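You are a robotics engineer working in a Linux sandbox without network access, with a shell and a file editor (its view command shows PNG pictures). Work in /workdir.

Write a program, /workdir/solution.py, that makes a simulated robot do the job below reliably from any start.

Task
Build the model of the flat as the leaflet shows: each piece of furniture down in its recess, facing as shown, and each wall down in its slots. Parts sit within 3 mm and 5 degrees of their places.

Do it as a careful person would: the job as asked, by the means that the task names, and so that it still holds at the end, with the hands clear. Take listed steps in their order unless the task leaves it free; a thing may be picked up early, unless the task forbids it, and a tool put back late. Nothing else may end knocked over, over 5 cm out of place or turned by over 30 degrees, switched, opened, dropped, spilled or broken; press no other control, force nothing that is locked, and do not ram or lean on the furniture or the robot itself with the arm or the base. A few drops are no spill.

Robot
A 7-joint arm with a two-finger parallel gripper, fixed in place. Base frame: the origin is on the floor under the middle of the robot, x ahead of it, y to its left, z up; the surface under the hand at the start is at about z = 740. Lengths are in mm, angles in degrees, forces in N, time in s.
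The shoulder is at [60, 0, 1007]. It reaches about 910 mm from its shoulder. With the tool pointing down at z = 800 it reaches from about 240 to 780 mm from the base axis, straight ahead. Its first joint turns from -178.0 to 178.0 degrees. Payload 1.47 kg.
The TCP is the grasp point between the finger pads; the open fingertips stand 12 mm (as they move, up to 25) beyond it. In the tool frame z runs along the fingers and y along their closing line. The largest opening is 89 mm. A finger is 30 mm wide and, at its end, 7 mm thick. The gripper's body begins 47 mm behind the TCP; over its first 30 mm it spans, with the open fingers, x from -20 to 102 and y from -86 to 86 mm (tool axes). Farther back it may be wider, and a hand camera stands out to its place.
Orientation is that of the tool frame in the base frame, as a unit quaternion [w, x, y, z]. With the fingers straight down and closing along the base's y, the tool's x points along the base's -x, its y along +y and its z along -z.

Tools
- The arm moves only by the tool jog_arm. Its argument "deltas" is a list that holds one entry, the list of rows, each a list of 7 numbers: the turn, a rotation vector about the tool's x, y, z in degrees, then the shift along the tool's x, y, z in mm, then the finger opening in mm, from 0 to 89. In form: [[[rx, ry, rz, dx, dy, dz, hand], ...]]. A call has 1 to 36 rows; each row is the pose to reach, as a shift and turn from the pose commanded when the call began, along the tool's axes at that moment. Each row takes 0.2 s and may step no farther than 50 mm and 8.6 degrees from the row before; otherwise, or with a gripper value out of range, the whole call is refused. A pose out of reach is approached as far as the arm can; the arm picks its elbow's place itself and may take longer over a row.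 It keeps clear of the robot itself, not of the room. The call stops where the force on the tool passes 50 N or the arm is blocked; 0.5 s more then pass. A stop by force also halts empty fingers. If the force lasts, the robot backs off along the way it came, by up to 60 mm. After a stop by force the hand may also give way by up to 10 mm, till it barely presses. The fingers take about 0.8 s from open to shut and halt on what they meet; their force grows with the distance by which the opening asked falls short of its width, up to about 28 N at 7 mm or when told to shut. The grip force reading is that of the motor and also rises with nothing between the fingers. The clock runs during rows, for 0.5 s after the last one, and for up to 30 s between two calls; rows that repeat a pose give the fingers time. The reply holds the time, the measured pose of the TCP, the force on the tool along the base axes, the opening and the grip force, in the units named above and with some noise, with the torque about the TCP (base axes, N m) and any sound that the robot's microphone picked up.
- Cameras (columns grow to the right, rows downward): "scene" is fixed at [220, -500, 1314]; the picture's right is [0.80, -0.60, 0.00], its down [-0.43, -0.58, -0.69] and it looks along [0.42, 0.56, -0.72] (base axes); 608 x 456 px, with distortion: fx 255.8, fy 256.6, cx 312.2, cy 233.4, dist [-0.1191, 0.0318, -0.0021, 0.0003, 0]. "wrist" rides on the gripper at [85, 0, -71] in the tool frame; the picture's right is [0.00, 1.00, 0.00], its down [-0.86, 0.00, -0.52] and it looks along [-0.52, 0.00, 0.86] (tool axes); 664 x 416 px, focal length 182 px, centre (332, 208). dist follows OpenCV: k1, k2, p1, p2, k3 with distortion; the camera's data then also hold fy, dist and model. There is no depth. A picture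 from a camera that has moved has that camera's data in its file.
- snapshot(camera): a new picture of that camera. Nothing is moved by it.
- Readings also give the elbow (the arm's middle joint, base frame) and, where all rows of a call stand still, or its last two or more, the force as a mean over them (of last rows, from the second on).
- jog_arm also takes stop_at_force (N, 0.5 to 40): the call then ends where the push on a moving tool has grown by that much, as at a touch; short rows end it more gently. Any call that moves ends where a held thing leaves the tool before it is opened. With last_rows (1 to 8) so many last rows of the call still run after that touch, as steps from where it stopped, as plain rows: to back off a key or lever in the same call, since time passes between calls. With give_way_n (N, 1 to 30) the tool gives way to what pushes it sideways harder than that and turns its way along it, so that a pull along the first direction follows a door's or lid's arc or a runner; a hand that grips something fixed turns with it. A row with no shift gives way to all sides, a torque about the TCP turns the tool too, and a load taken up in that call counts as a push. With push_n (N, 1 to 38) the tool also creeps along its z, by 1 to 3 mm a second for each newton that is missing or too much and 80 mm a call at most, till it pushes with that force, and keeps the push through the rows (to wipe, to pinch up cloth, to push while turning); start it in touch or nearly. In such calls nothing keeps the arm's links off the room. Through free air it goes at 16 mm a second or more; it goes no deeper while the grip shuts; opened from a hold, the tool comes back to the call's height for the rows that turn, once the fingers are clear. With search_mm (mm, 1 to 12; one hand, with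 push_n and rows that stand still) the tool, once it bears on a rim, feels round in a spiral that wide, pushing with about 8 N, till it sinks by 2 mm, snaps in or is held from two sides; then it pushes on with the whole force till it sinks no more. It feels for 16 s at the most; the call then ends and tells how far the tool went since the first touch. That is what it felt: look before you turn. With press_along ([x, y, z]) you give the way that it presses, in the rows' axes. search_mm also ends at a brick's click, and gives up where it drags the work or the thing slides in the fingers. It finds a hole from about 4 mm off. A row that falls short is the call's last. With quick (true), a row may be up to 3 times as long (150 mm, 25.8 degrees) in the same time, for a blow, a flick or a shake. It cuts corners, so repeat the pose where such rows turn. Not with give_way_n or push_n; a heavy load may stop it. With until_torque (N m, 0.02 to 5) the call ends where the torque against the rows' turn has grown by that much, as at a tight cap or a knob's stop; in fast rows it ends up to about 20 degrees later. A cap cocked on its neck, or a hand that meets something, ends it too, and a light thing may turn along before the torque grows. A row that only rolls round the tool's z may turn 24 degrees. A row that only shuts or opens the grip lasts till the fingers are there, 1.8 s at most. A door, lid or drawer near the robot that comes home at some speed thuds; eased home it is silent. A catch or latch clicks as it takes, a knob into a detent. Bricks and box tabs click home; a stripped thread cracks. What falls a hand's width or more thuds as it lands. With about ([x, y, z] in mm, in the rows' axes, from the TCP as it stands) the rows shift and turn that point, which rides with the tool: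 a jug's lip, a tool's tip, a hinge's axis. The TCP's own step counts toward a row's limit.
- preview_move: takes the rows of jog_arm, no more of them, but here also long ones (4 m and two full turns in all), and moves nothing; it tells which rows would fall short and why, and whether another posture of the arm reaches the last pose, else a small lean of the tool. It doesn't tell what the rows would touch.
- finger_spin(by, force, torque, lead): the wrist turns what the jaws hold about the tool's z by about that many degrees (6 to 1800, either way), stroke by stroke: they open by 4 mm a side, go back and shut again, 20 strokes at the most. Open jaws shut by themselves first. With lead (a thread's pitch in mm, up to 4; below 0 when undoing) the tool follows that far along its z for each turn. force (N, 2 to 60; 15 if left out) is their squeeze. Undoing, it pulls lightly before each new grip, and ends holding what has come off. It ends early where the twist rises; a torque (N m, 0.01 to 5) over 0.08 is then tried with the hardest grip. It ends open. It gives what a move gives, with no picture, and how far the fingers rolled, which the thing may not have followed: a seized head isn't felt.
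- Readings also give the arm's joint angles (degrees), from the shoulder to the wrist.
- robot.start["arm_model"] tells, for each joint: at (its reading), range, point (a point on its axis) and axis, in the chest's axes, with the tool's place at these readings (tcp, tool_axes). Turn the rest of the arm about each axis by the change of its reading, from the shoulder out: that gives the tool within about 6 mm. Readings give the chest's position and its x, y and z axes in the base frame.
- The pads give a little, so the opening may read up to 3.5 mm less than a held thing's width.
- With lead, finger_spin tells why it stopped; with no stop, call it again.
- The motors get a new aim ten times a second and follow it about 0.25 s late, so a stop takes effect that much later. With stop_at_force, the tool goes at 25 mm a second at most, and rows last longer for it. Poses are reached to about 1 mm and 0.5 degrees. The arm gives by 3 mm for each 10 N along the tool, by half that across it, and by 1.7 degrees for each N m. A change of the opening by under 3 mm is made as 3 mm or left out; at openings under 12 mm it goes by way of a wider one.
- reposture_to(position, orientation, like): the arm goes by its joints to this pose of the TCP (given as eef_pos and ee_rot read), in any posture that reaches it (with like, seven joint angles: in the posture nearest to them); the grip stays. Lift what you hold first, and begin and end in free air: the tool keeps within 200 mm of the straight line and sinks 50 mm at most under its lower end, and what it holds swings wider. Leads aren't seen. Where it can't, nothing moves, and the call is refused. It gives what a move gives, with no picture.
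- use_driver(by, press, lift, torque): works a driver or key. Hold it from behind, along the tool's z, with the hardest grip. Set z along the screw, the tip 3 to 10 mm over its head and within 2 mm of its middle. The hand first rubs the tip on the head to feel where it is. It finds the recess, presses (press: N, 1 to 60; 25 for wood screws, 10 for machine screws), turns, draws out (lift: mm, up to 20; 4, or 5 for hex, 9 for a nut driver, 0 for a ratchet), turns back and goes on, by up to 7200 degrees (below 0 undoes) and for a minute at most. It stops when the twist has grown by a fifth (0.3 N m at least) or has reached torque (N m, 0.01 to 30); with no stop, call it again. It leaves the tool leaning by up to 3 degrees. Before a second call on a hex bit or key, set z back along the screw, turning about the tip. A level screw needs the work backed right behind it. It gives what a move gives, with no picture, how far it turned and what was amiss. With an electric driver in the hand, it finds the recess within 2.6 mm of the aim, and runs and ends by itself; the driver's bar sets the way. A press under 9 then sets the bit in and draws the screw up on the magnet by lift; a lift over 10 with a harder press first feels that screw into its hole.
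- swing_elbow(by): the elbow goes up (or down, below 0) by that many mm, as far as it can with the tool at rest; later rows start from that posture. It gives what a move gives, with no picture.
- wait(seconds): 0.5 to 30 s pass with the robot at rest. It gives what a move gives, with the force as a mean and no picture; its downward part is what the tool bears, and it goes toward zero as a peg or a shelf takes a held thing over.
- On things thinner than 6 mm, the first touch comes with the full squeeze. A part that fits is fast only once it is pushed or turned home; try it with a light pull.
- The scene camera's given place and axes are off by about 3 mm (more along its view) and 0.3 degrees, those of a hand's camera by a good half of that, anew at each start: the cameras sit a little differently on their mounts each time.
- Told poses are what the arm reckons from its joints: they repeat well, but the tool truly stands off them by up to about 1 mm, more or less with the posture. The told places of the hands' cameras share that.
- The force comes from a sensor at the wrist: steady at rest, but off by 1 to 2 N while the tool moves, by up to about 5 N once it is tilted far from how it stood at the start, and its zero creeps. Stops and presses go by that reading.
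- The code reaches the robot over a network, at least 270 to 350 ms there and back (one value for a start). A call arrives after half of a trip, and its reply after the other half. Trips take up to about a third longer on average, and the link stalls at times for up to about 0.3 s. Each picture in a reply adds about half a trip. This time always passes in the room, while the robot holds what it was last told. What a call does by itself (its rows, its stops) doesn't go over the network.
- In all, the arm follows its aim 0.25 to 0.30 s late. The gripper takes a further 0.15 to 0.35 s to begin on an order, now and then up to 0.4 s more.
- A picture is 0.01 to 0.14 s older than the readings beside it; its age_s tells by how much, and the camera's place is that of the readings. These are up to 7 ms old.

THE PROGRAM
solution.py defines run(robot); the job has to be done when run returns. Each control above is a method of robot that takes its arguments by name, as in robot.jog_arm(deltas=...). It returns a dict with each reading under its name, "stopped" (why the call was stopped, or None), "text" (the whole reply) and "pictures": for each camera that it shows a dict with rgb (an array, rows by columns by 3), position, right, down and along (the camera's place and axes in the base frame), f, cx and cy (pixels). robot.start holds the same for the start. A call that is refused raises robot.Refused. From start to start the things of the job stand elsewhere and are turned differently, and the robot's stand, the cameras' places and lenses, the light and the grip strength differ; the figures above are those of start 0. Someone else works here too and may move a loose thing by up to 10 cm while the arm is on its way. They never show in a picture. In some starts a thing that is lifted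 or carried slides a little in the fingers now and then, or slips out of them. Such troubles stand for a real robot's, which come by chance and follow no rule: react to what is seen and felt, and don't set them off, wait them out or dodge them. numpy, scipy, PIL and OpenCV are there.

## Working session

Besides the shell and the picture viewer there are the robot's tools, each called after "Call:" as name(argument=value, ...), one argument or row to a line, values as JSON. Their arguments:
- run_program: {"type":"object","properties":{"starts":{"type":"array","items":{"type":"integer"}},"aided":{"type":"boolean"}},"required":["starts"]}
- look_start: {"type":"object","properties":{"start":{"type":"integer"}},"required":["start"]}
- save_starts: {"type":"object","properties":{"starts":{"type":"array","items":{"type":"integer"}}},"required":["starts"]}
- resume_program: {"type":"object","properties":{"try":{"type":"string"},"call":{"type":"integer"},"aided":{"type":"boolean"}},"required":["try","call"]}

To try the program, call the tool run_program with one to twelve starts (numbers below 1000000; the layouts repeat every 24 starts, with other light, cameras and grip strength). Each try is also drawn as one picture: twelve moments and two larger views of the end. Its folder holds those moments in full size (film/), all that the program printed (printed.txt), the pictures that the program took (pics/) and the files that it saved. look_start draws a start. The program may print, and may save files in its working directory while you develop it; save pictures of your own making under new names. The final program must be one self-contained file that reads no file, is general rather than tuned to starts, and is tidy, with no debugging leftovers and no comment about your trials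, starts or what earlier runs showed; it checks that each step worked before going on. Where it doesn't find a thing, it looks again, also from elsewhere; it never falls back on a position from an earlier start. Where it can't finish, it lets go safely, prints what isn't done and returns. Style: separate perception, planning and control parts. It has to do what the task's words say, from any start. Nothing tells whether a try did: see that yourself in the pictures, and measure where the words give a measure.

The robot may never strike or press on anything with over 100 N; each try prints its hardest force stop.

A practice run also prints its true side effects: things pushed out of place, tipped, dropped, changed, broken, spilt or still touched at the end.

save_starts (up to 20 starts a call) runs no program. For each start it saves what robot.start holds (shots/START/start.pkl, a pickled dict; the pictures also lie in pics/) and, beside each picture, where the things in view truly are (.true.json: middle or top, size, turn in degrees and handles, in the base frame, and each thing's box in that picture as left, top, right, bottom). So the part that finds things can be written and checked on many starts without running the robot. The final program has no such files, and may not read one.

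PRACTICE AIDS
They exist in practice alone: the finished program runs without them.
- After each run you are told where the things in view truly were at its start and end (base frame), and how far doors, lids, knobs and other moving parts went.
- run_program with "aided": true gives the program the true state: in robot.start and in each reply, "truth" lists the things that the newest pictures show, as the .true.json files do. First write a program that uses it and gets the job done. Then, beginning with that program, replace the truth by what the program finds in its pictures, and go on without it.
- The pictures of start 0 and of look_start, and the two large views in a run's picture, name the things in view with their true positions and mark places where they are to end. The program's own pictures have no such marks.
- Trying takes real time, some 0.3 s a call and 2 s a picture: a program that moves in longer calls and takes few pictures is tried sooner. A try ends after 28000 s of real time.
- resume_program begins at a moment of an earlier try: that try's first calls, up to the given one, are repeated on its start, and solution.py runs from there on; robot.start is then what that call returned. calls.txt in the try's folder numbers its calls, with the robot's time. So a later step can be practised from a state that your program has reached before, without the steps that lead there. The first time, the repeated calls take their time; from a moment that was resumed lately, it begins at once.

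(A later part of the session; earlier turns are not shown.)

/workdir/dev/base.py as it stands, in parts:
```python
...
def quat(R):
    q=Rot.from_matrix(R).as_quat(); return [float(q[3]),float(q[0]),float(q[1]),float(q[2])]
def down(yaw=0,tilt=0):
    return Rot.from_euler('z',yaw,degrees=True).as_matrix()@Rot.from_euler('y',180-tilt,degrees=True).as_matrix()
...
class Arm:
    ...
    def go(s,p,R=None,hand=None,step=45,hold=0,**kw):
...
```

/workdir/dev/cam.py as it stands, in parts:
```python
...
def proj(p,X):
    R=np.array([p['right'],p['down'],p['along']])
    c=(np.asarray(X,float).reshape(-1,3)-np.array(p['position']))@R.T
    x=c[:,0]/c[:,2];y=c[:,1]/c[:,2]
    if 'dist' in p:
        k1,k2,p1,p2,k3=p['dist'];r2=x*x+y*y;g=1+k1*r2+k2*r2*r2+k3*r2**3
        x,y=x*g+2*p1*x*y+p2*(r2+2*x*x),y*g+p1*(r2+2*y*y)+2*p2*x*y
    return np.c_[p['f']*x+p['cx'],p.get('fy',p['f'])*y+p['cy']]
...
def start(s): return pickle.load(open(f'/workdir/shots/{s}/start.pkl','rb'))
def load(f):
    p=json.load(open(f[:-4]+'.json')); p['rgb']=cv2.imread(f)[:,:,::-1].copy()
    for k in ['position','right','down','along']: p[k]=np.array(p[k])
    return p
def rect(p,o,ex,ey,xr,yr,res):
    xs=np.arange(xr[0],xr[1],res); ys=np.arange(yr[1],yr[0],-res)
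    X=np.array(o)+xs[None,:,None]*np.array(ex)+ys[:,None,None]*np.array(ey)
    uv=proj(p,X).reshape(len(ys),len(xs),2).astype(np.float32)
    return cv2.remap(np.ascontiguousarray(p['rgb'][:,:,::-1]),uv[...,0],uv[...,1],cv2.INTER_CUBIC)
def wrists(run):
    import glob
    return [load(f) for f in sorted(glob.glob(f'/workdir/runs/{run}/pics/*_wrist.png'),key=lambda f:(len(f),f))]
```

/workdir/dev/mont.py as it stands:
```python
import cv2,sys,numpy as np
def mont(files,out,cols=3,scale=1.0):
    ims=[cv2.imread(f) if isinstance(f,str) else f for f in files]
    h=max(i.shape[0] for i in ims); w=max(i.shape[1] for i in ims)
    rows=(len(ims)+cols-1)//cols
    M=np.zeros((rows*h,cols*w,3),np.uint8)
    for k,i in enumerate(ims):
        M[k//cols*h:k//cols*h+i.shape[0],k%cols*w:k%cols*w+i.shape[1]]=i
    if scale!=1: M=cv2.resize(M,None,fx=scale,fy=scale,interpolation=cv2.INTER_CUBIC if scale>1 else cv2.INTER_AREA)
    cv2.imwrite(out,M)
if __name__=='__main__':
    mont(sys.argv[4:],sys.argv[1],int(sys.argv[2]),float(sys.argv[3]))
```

View /workdir/dev/m1.png

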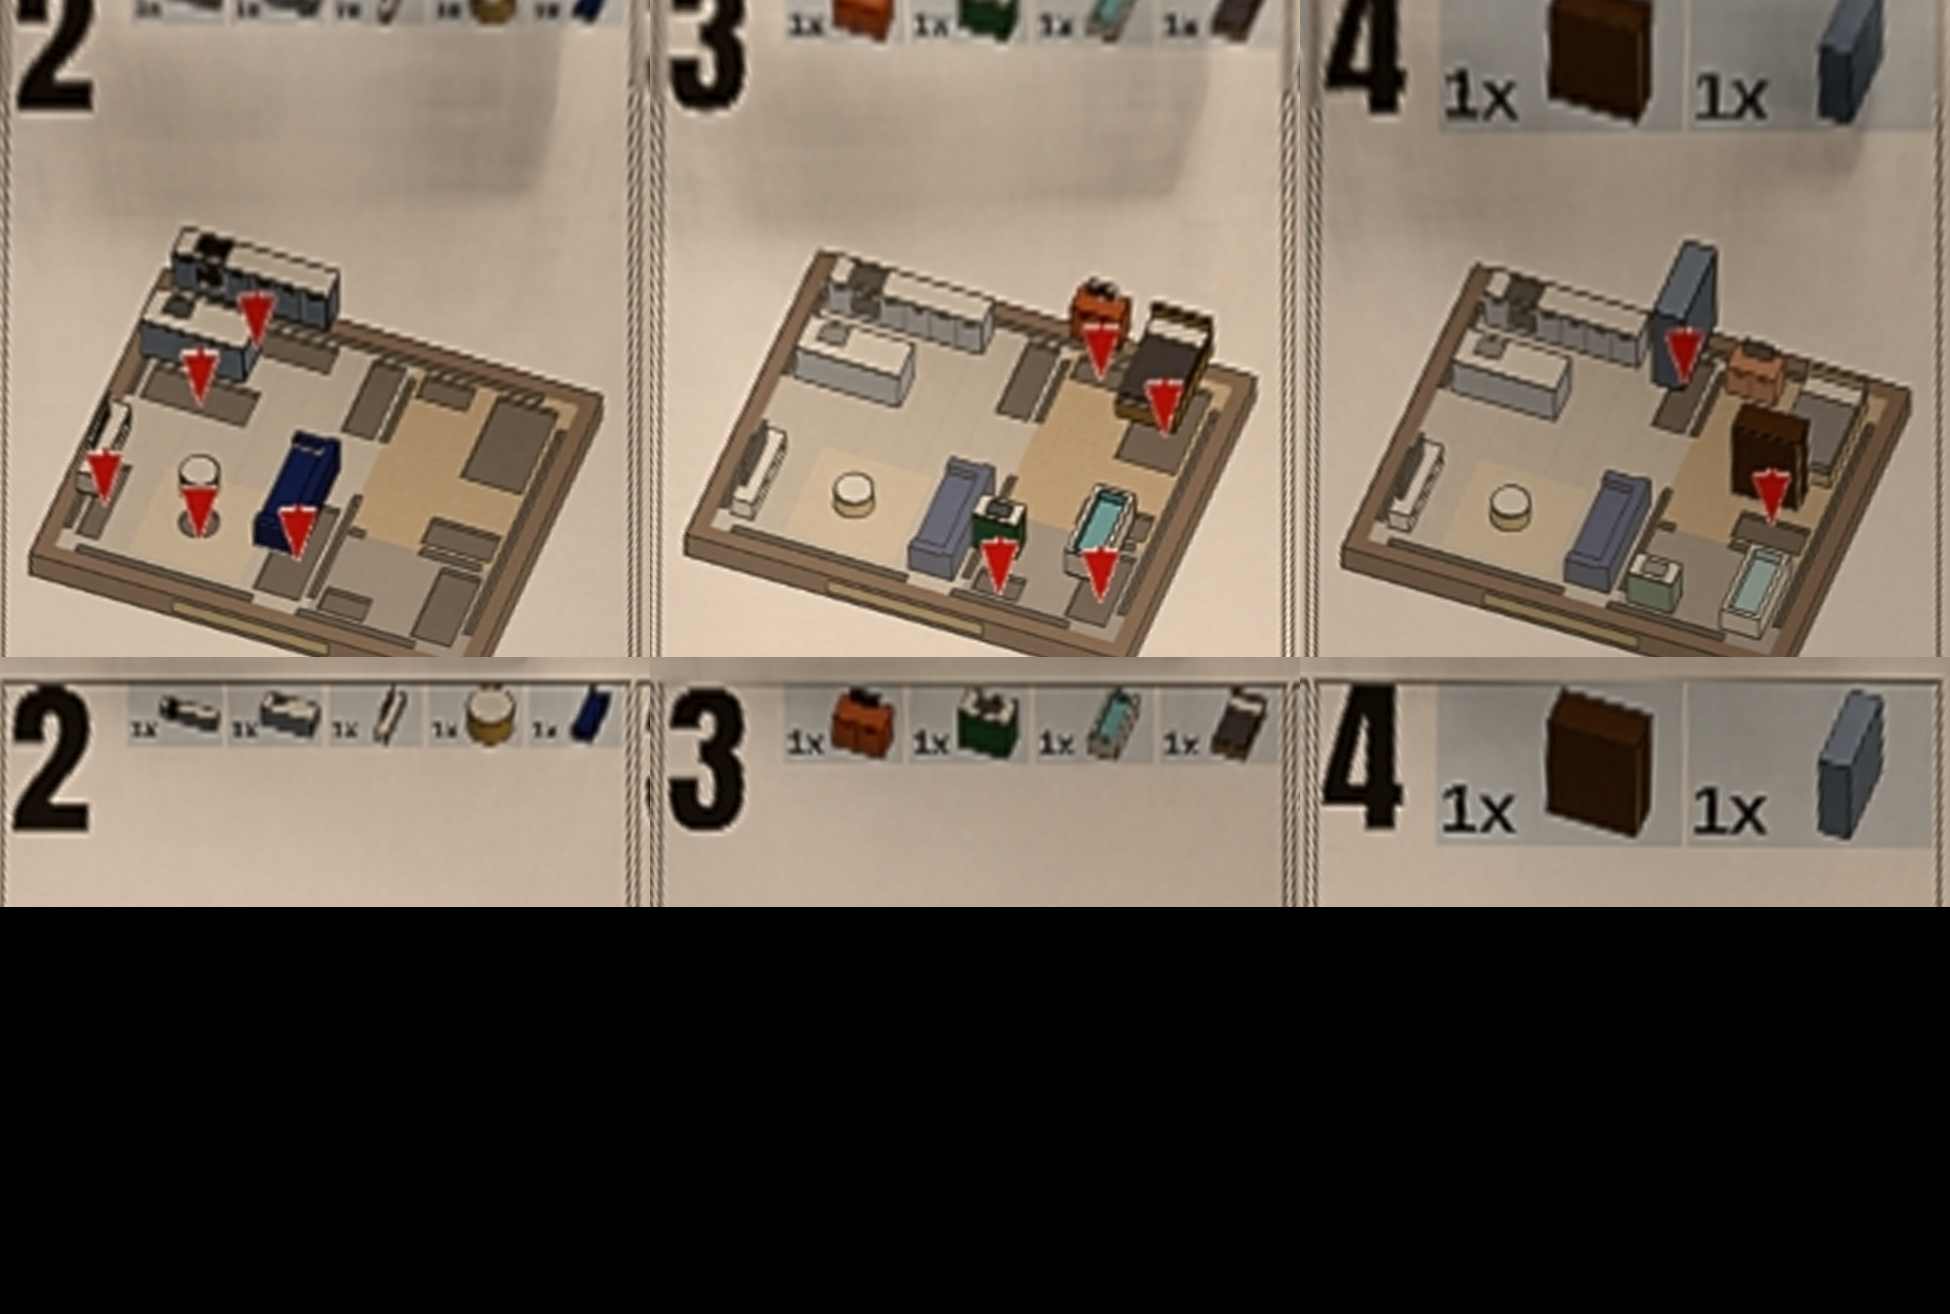

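View /workdir/dev/m2.png

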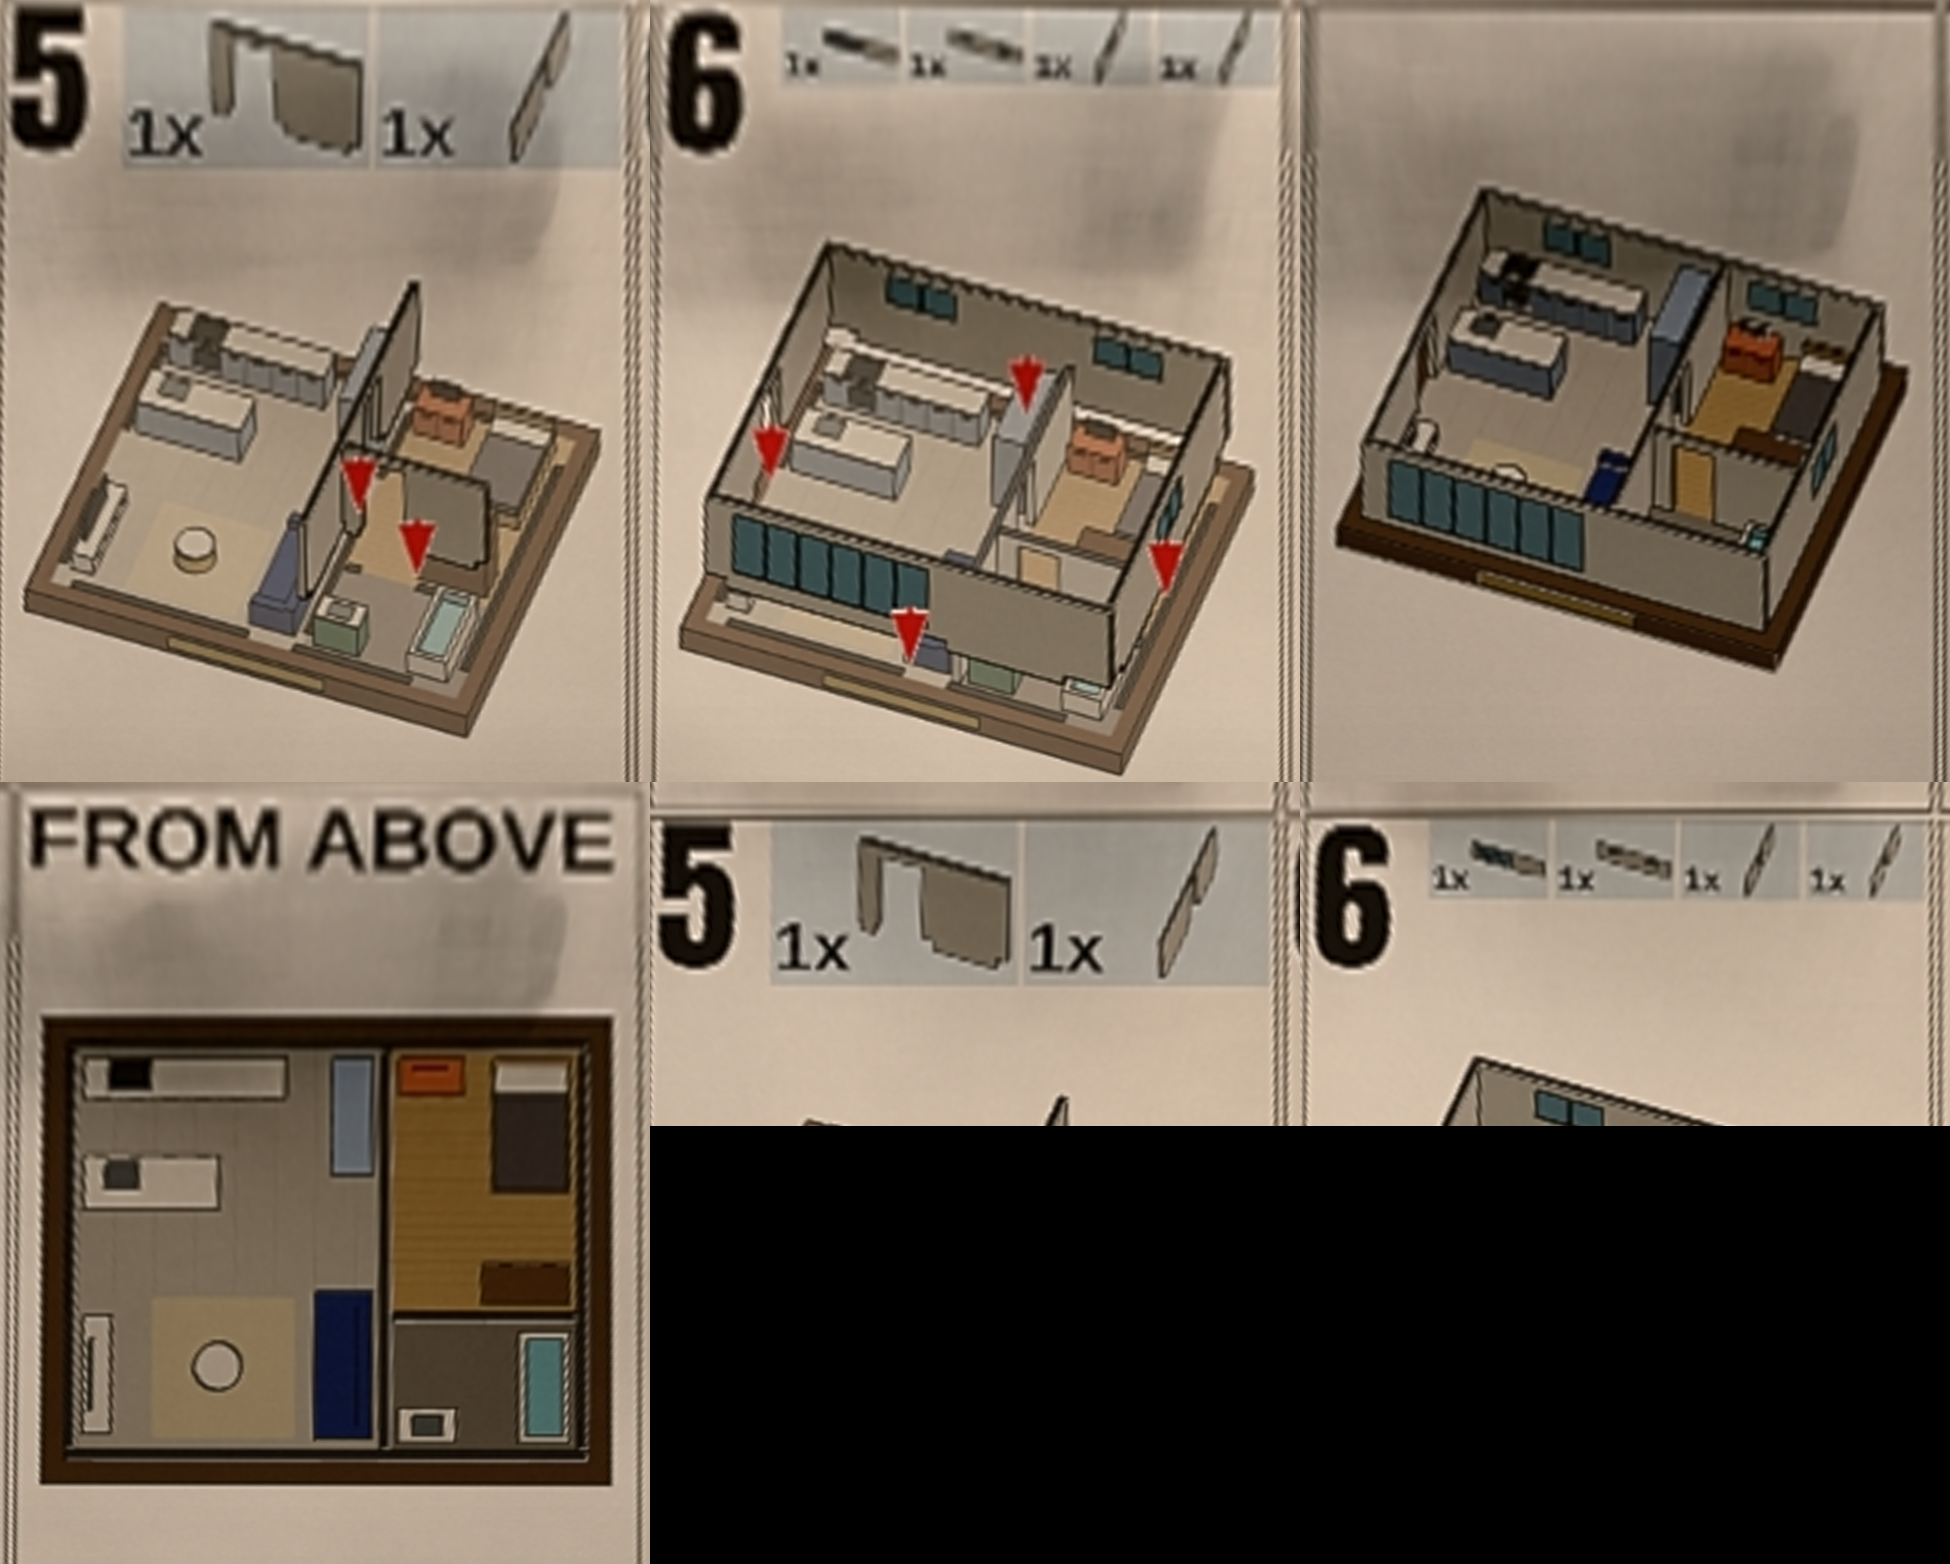

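```bash
cd /workdir; cat runs/005_start0/pics/*.true.json 2>/dev/null | head -c 300; python3 - <<'E'
import sys; sys.path.insert(0,'dev')
from cam import *
from mont import mont
L=lambda n: load(f'runs/004_start0/pics/{n:03d}_wrist.png')
ims=[]
for n in (23,25,30,32):
    ims.append(rect(L(n),[518,0,766],[0,-1,0],[1,0,0],(-180,180),(-145,145),0.4))
mont(ims,'dev/m1.png',2)
E
cat dev/base.py > solution.py; cat >> solution.py <<'E'
def run(robot):
    a=Arm(robot)
    T={t['name'][6:]:t for t in robot.start['truth']}
    a.go([520,0,950],down())
    def look(c,yaw,back,z,tilt=0):
        R=down(yaw,tilt); d=np.array([np.cos(np.radians(yaw)),np.sin(np.radians(yaw)),0])
        p=np.array([c[0],c[1],0])-d*back+[0,0,z]
        if a.p[2]<880: a.go([a.p[0],a.p[1],880])
        try:
            a.last=robot.reposture_to(position=[float(p[0]),float(p[1]),float(max(z,890))],orientation=quat(R))
        except robot.Refused as e:
            print('refused',e); return
        print(a.last['text'].replace('\n',' | '))
        a.go(p,R,hold=1); r=robot.snapshot(camera='wrist')
        for t in r['truth']:
            if t['name'][6:] not in T: T[t['name'][6:]]=t; print(t)
    for yaw in (0,90,180,-90):
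        look((518,0),yaw,-85,900)
    for c in [(360,-160),(380,-390),(520,-480),(550,-280),(700,-380),(700,-260)]:
        for yaw in (0,90,180,-90):
            look(c,yaw,0,860)
E
```

```text
(no output)
```

Call:
run_program(
  starts=[0],
  aided=true,
)

```text
start 0: the program ran to its end; ended at 150 s after 96 calls; force stops 0; side effects: none; picture: runs/006_start0/film.png
truly, at the start (base frame, mm): model sofa middle [384.0, -235.0, 757.0], turned 16.0 degrees; model coffee table middle [380.0, -438.0, 751.0], turned 80.0 degrees; model tv unit middle [509.0, -488.0, 765.0], turned -95.0 degrees; model bed middle [377.0, -352.0, 760.0], turned 98.0 degrees; model bathtub middle [337.0, -87.0, 754.0], turned -92.0 degrees; model washstand middle [735.0, -418.0, 760.0], turned -16.0 degrees; model desk middle [652.0, -309.0, 765.0], turned -7.0 degrees; model kitchen island middle [557.0, -232.0, 761.0], turned -33.0 degrees; model kitchen counter middle [550.0, -329.0, 761.0], turned -161.0 degrees; model larder middle [753.0, -214.0, 783.0], turned -98.0 degrees; model wardrobe middle [720.0, -327.0, 781.0], turned 29.0 degrees; model long inner wall middle [580.0, 299.0, 798.0], turned 5.0 degrees; model short inner wall middle [583.0, 259.0, 798.0], turned 5.0 degrees; model entrance wall middle [573.0, 378.0, 798.0], turned 5.0 degrees; model side wall middle [577.0, 338.0, 798.0], turned 5.0 degrees; model back wall middle [567.0, 458.0, 798.0], turned 5.0 degrees
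truly, at the end (base frame, mm): model sofa middle [384.0, -235.0, 757.0], turned 16.0 degrees; model coffee table middle [380.0, -438.0, 751.0], turned 80.0 degrees; model tv unit middle [509.0, -488.0, 765.0], turned -95.0 degrees; model bed middle [377.0, -352.0, 760.0], turned 98.0 degrees; model bathtub middle [337.0, -87.0, 754.0], turned -92.0 degrees; model washstand middle [735.0, -418.0, 760.0], turned -16.0 degrees; model desk middle [652.0, -309.0, 765.0], turned -7.0 degrees; model kitchen island middle [557.0, -232.0, 761.0], turned -33.0 degrees; model kitchen counter middle [550.0, -329.0, 761.0], turned -161.0 degrees; model larder middle [753.0, -214.0, 783.0], turned -98.0 degrees; model wardrobe middle [720.0, -327.0, 781.0], turned 29.0 degrees; model entrance wall middle [573.0, 378.0, 798.0], turned 5.0 degrees; model side wall middle [577.0, 338.0, 798.0], turned 5.0 degrees; model back wall middle [567.0, 458.0, 798.0], turned 5.0 degrees; model balcony wall middle [570.0, 418.0, 798.0], turned 5.0 degrees; model base middle [518.0, 0.0, 753.0], turned -90.0 degrees
 0.0, 1.0, 0.0] | force: [0.0, 0.1, -0.3] | torque: [-0.03, 0.0, -0.01] | opening: 89.0 | gripper_force: 0.1 | joint angles: [-16.1, 53.1, -12.5, 51.1, 10.2, 76.8, 153.9] | elbow: [311.0, -84.9, 1141.9] | chest position: [0.1, 0.1, 1007.0] | chest axes: [[1.0, 0.0, 0.0], [0.0, 1.0, 0.0], [0.0, 0.0, 1.0]]
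go [ 700. -260.  860.] -> [ 700.  -259.8  859.2] err [ 0.   0.2 -0.8] rot [ 0.23 -0.34  0.  ] None [] 130.2 [-15.7, 53.3, -12.4, 56.0, 10.8, 71.5, 153.3]
go [ 700.  -259.8  880. ] -> [ 700.  -259.5  881.2] err [0.  0.3 1.2] rot [0. 0. 0.] None [] 131.9 [-15.8, 52.5, -12.6, 53.8, 10.7, 74.4, 153.5]
time: 134.6 | eef_pos: [700.2, -260.3, 889.8] | ee_rot: [0.0, -0.706, 0.708, 0.0] | force: [0.2, 0.2, -0.9] | torque: [-0.03, 0.04, 0.01] | opening: 89.0 | gripper_force: 0.0 | joint angles: [-28.8, 52.9, 13.8, 51.7, -11.3, 76.4, 72.4] | elbow: [298.0, -115.9, 1143.0] | chest position: [0.1, 0.1, 1007.0] | chest axes: [[1.0, 0.0, 0.0], [0.0, 1.0, 0.0], [0.0, 0.0, 1.0]]
go [ 700. -260.  860.] -> [ 700.3 -259.3  860.2] err [0.3 0.7 0.2] rot [-0.   -0.    0.32] None [] 135.9 [-28.9, 53.6, 13.4, 55.4, -11.4, 72.2, 72.4]
go [ 700.3 -259.3  880. ] -> [ 699.9 -259.2  879.2] err [-0.4  0.1 -0.8] rot [-0.    0.16  0.  ] None [] 138.3 [-28.6, 53.0, 13.3, 53.3, -11.0, 74.8, 72.1]
time: 141.8 | eef_pos: [699.6, -259.8, 890.2] | ee_rot: [0.0, 1.0, -0.002, 0.001] | force: [0.1, 0.1, -0.7] | torque: [-0.03, 0.03, -0.02] | opening: 89.0 | gripper_force: 0.0 | joint angles: [-34.1, 54.1, 25.3, 52.0, -20.7, 77.4, -13.8] | elbow: [292.0, -130.0, 1140.0] | chest position: [0.1, 0.1, 1007.0] | chest axes: [[1.0, 0.0, 0.0], [0.0, 1.0, 0.0], [0.0, 0.0, 1.0]]
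go [ 700. -260.  860.] -> [ 700.4 -259.8  859.4] err [ 0.4  0.2 -0.6] rot [ 0.   -0.11  0.34] None [] 143.2 [-34.5, 55.2, 24.8, 55.2, -21.0, 73.2, -13.8]
go [ 700.4 -259.8  880. ] -> [ 700.5 -260.   881.5] err [ 0.1 -0.2  1.5] rot [ 0.   -0.11  0.  ] None [] 144.9 [-34.0, 54.5, 24.8, 52.7, -20.5, 76.1, -14.3]
time: 147.7 | eef_pos: [700.0, -260.4, 890.3] | ee_rot: [-0.001, 0.707, 0.707, 0.001] | force: [0.1, 0.1, -0.6] | torque: [-0.01, 0.01, 0.0] | opening: 89.0 | gripper_force: 0.0 | joint angles: [-35.0, 55.1, 27.5, 50.9, -22.6, 78.3, -103.6] | elbow: [293.1, -132.8, 1137.1] | chest position: [0.1, 0.1, 1007.0] | chest axes: [[1.0, 0.0, 0.0], [0.0, 1.0, 0.0], [0.0, 0.0, 1.0]]
go [ 700. -260.  860.] -> [ 700.  -259.1  859.2] err [ 0.   0.9 -0.8] rot [-0.16  0.16 -0.  ] None [] 148.9 [-35.4, 55.6, 26.9, 55.1, -23.2, 73.8, -102.6]
```

View /workdir/dev/m1.png

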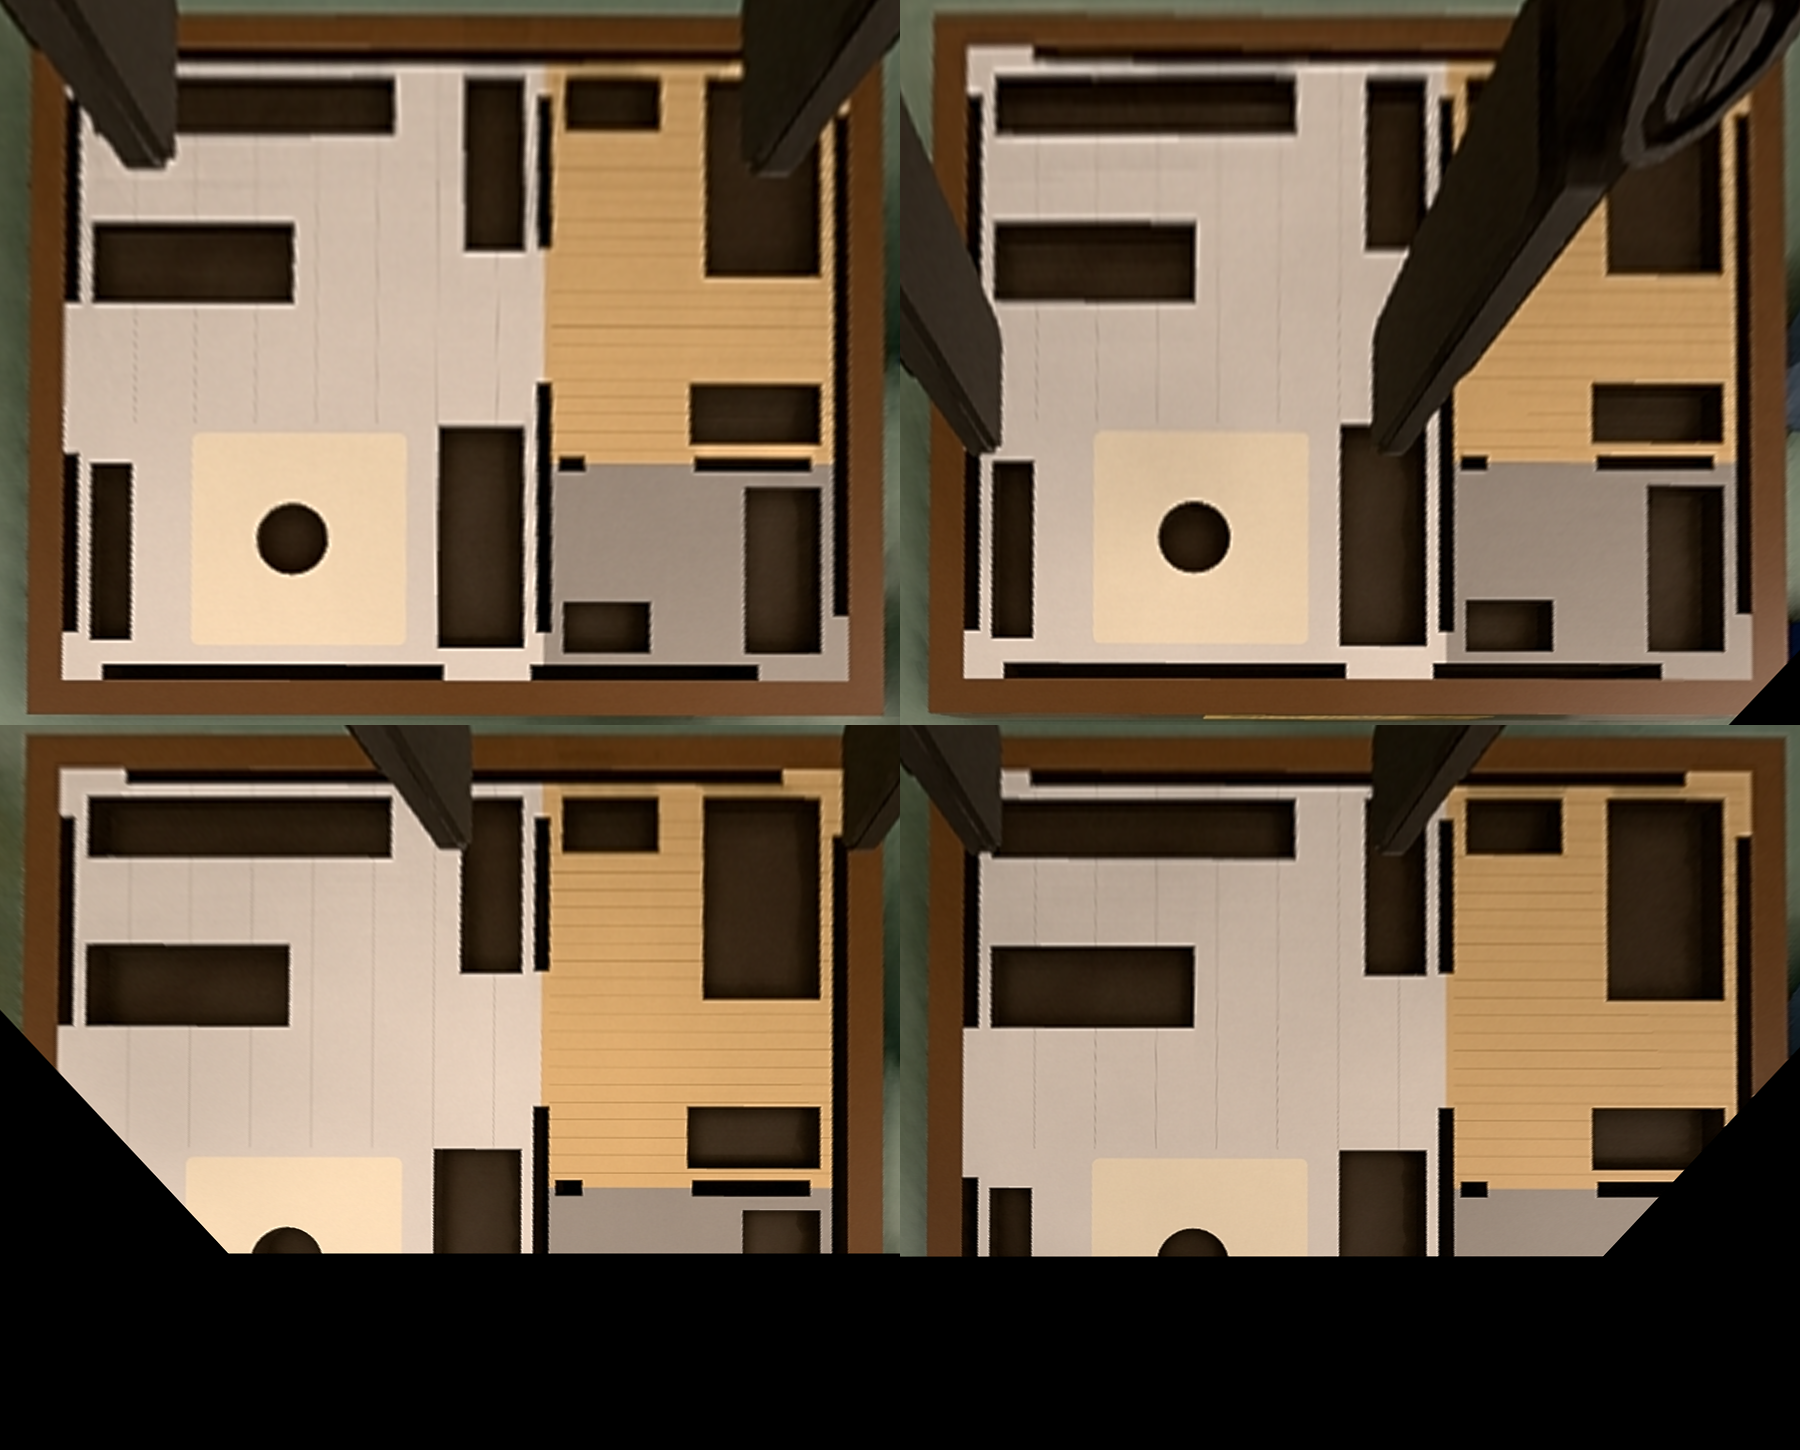

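```bash
cd /workdir; grep "^{" runs/006_start0/printed.txt; grep -c refused runs/006_start0/printed.txt; cat > dev/crops.py <<'E'
import sys; sys.path.insert(0,'/workdir/dev')
from cam import *
from mont import mont
def virt(p,c,half,n=300):
    c=np.array(c,float); d=c-p['position']; d/=np.linalg.norm(d)
    ex=np.cross(d,[0,0,1]); ex/=np.linalg.norm(ex); ey=np.cross(ex,d)
    return rect(p,c,ex,ey,(-half,half),(-half,half),2*half/n)[:n,:n]
E
python3 - <<'E'
import sys; sys.path.insert(0,'dev')
from crops import *
W=wrists('006_start0')[1:]
T={t['name'][6:]:t for t in json.load(open('shots/0/pics/000_scene.true.json'))['things']}
def row(name,k=6):
    t=T[name]; c=np.array(t['centre']); out=[]
    cand=[]
    for p in W:
        uv=proj(p,c)[0]; d=c-p['position']
        if d@p['along']>0 and 50<uv[0]<610 and 30<uv[1]<260:
            az=(np.degrees(np.arctan2(-d[1],-d[0]))-t['yaw'])%360; el=np.degrees(np.arcsin(-d[2]/np.linalg.norm(d)))
            cand.append((az,el,np.linalg.norm(d),p))
    for a0 in (270,330,30,90,150,210):
        b=min(cand,key=lambda x:abs((x[0]-a0+180)%360-180)*1.5+x[2]*.7+abs(x[1]-55))
        im=virt(b[3],c,np.linalg.norm(t['size'])*0.55,320).copy()
        cv2.putText(im,f'{name} az{b[0]:.0f} el{b[1]:.0f}',(3,14),0,.5,(0,255,255),1); out.append(im)
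    return out
N=[n for n in T if 'wall' not in n]
mont(sum([row(n) for n in N[:6]],[]),'dev/m1.png',6)
mont(sum([row(n) for n in N[6:]],[]),'dev/m2.png',6)
E
```

```text
4
```

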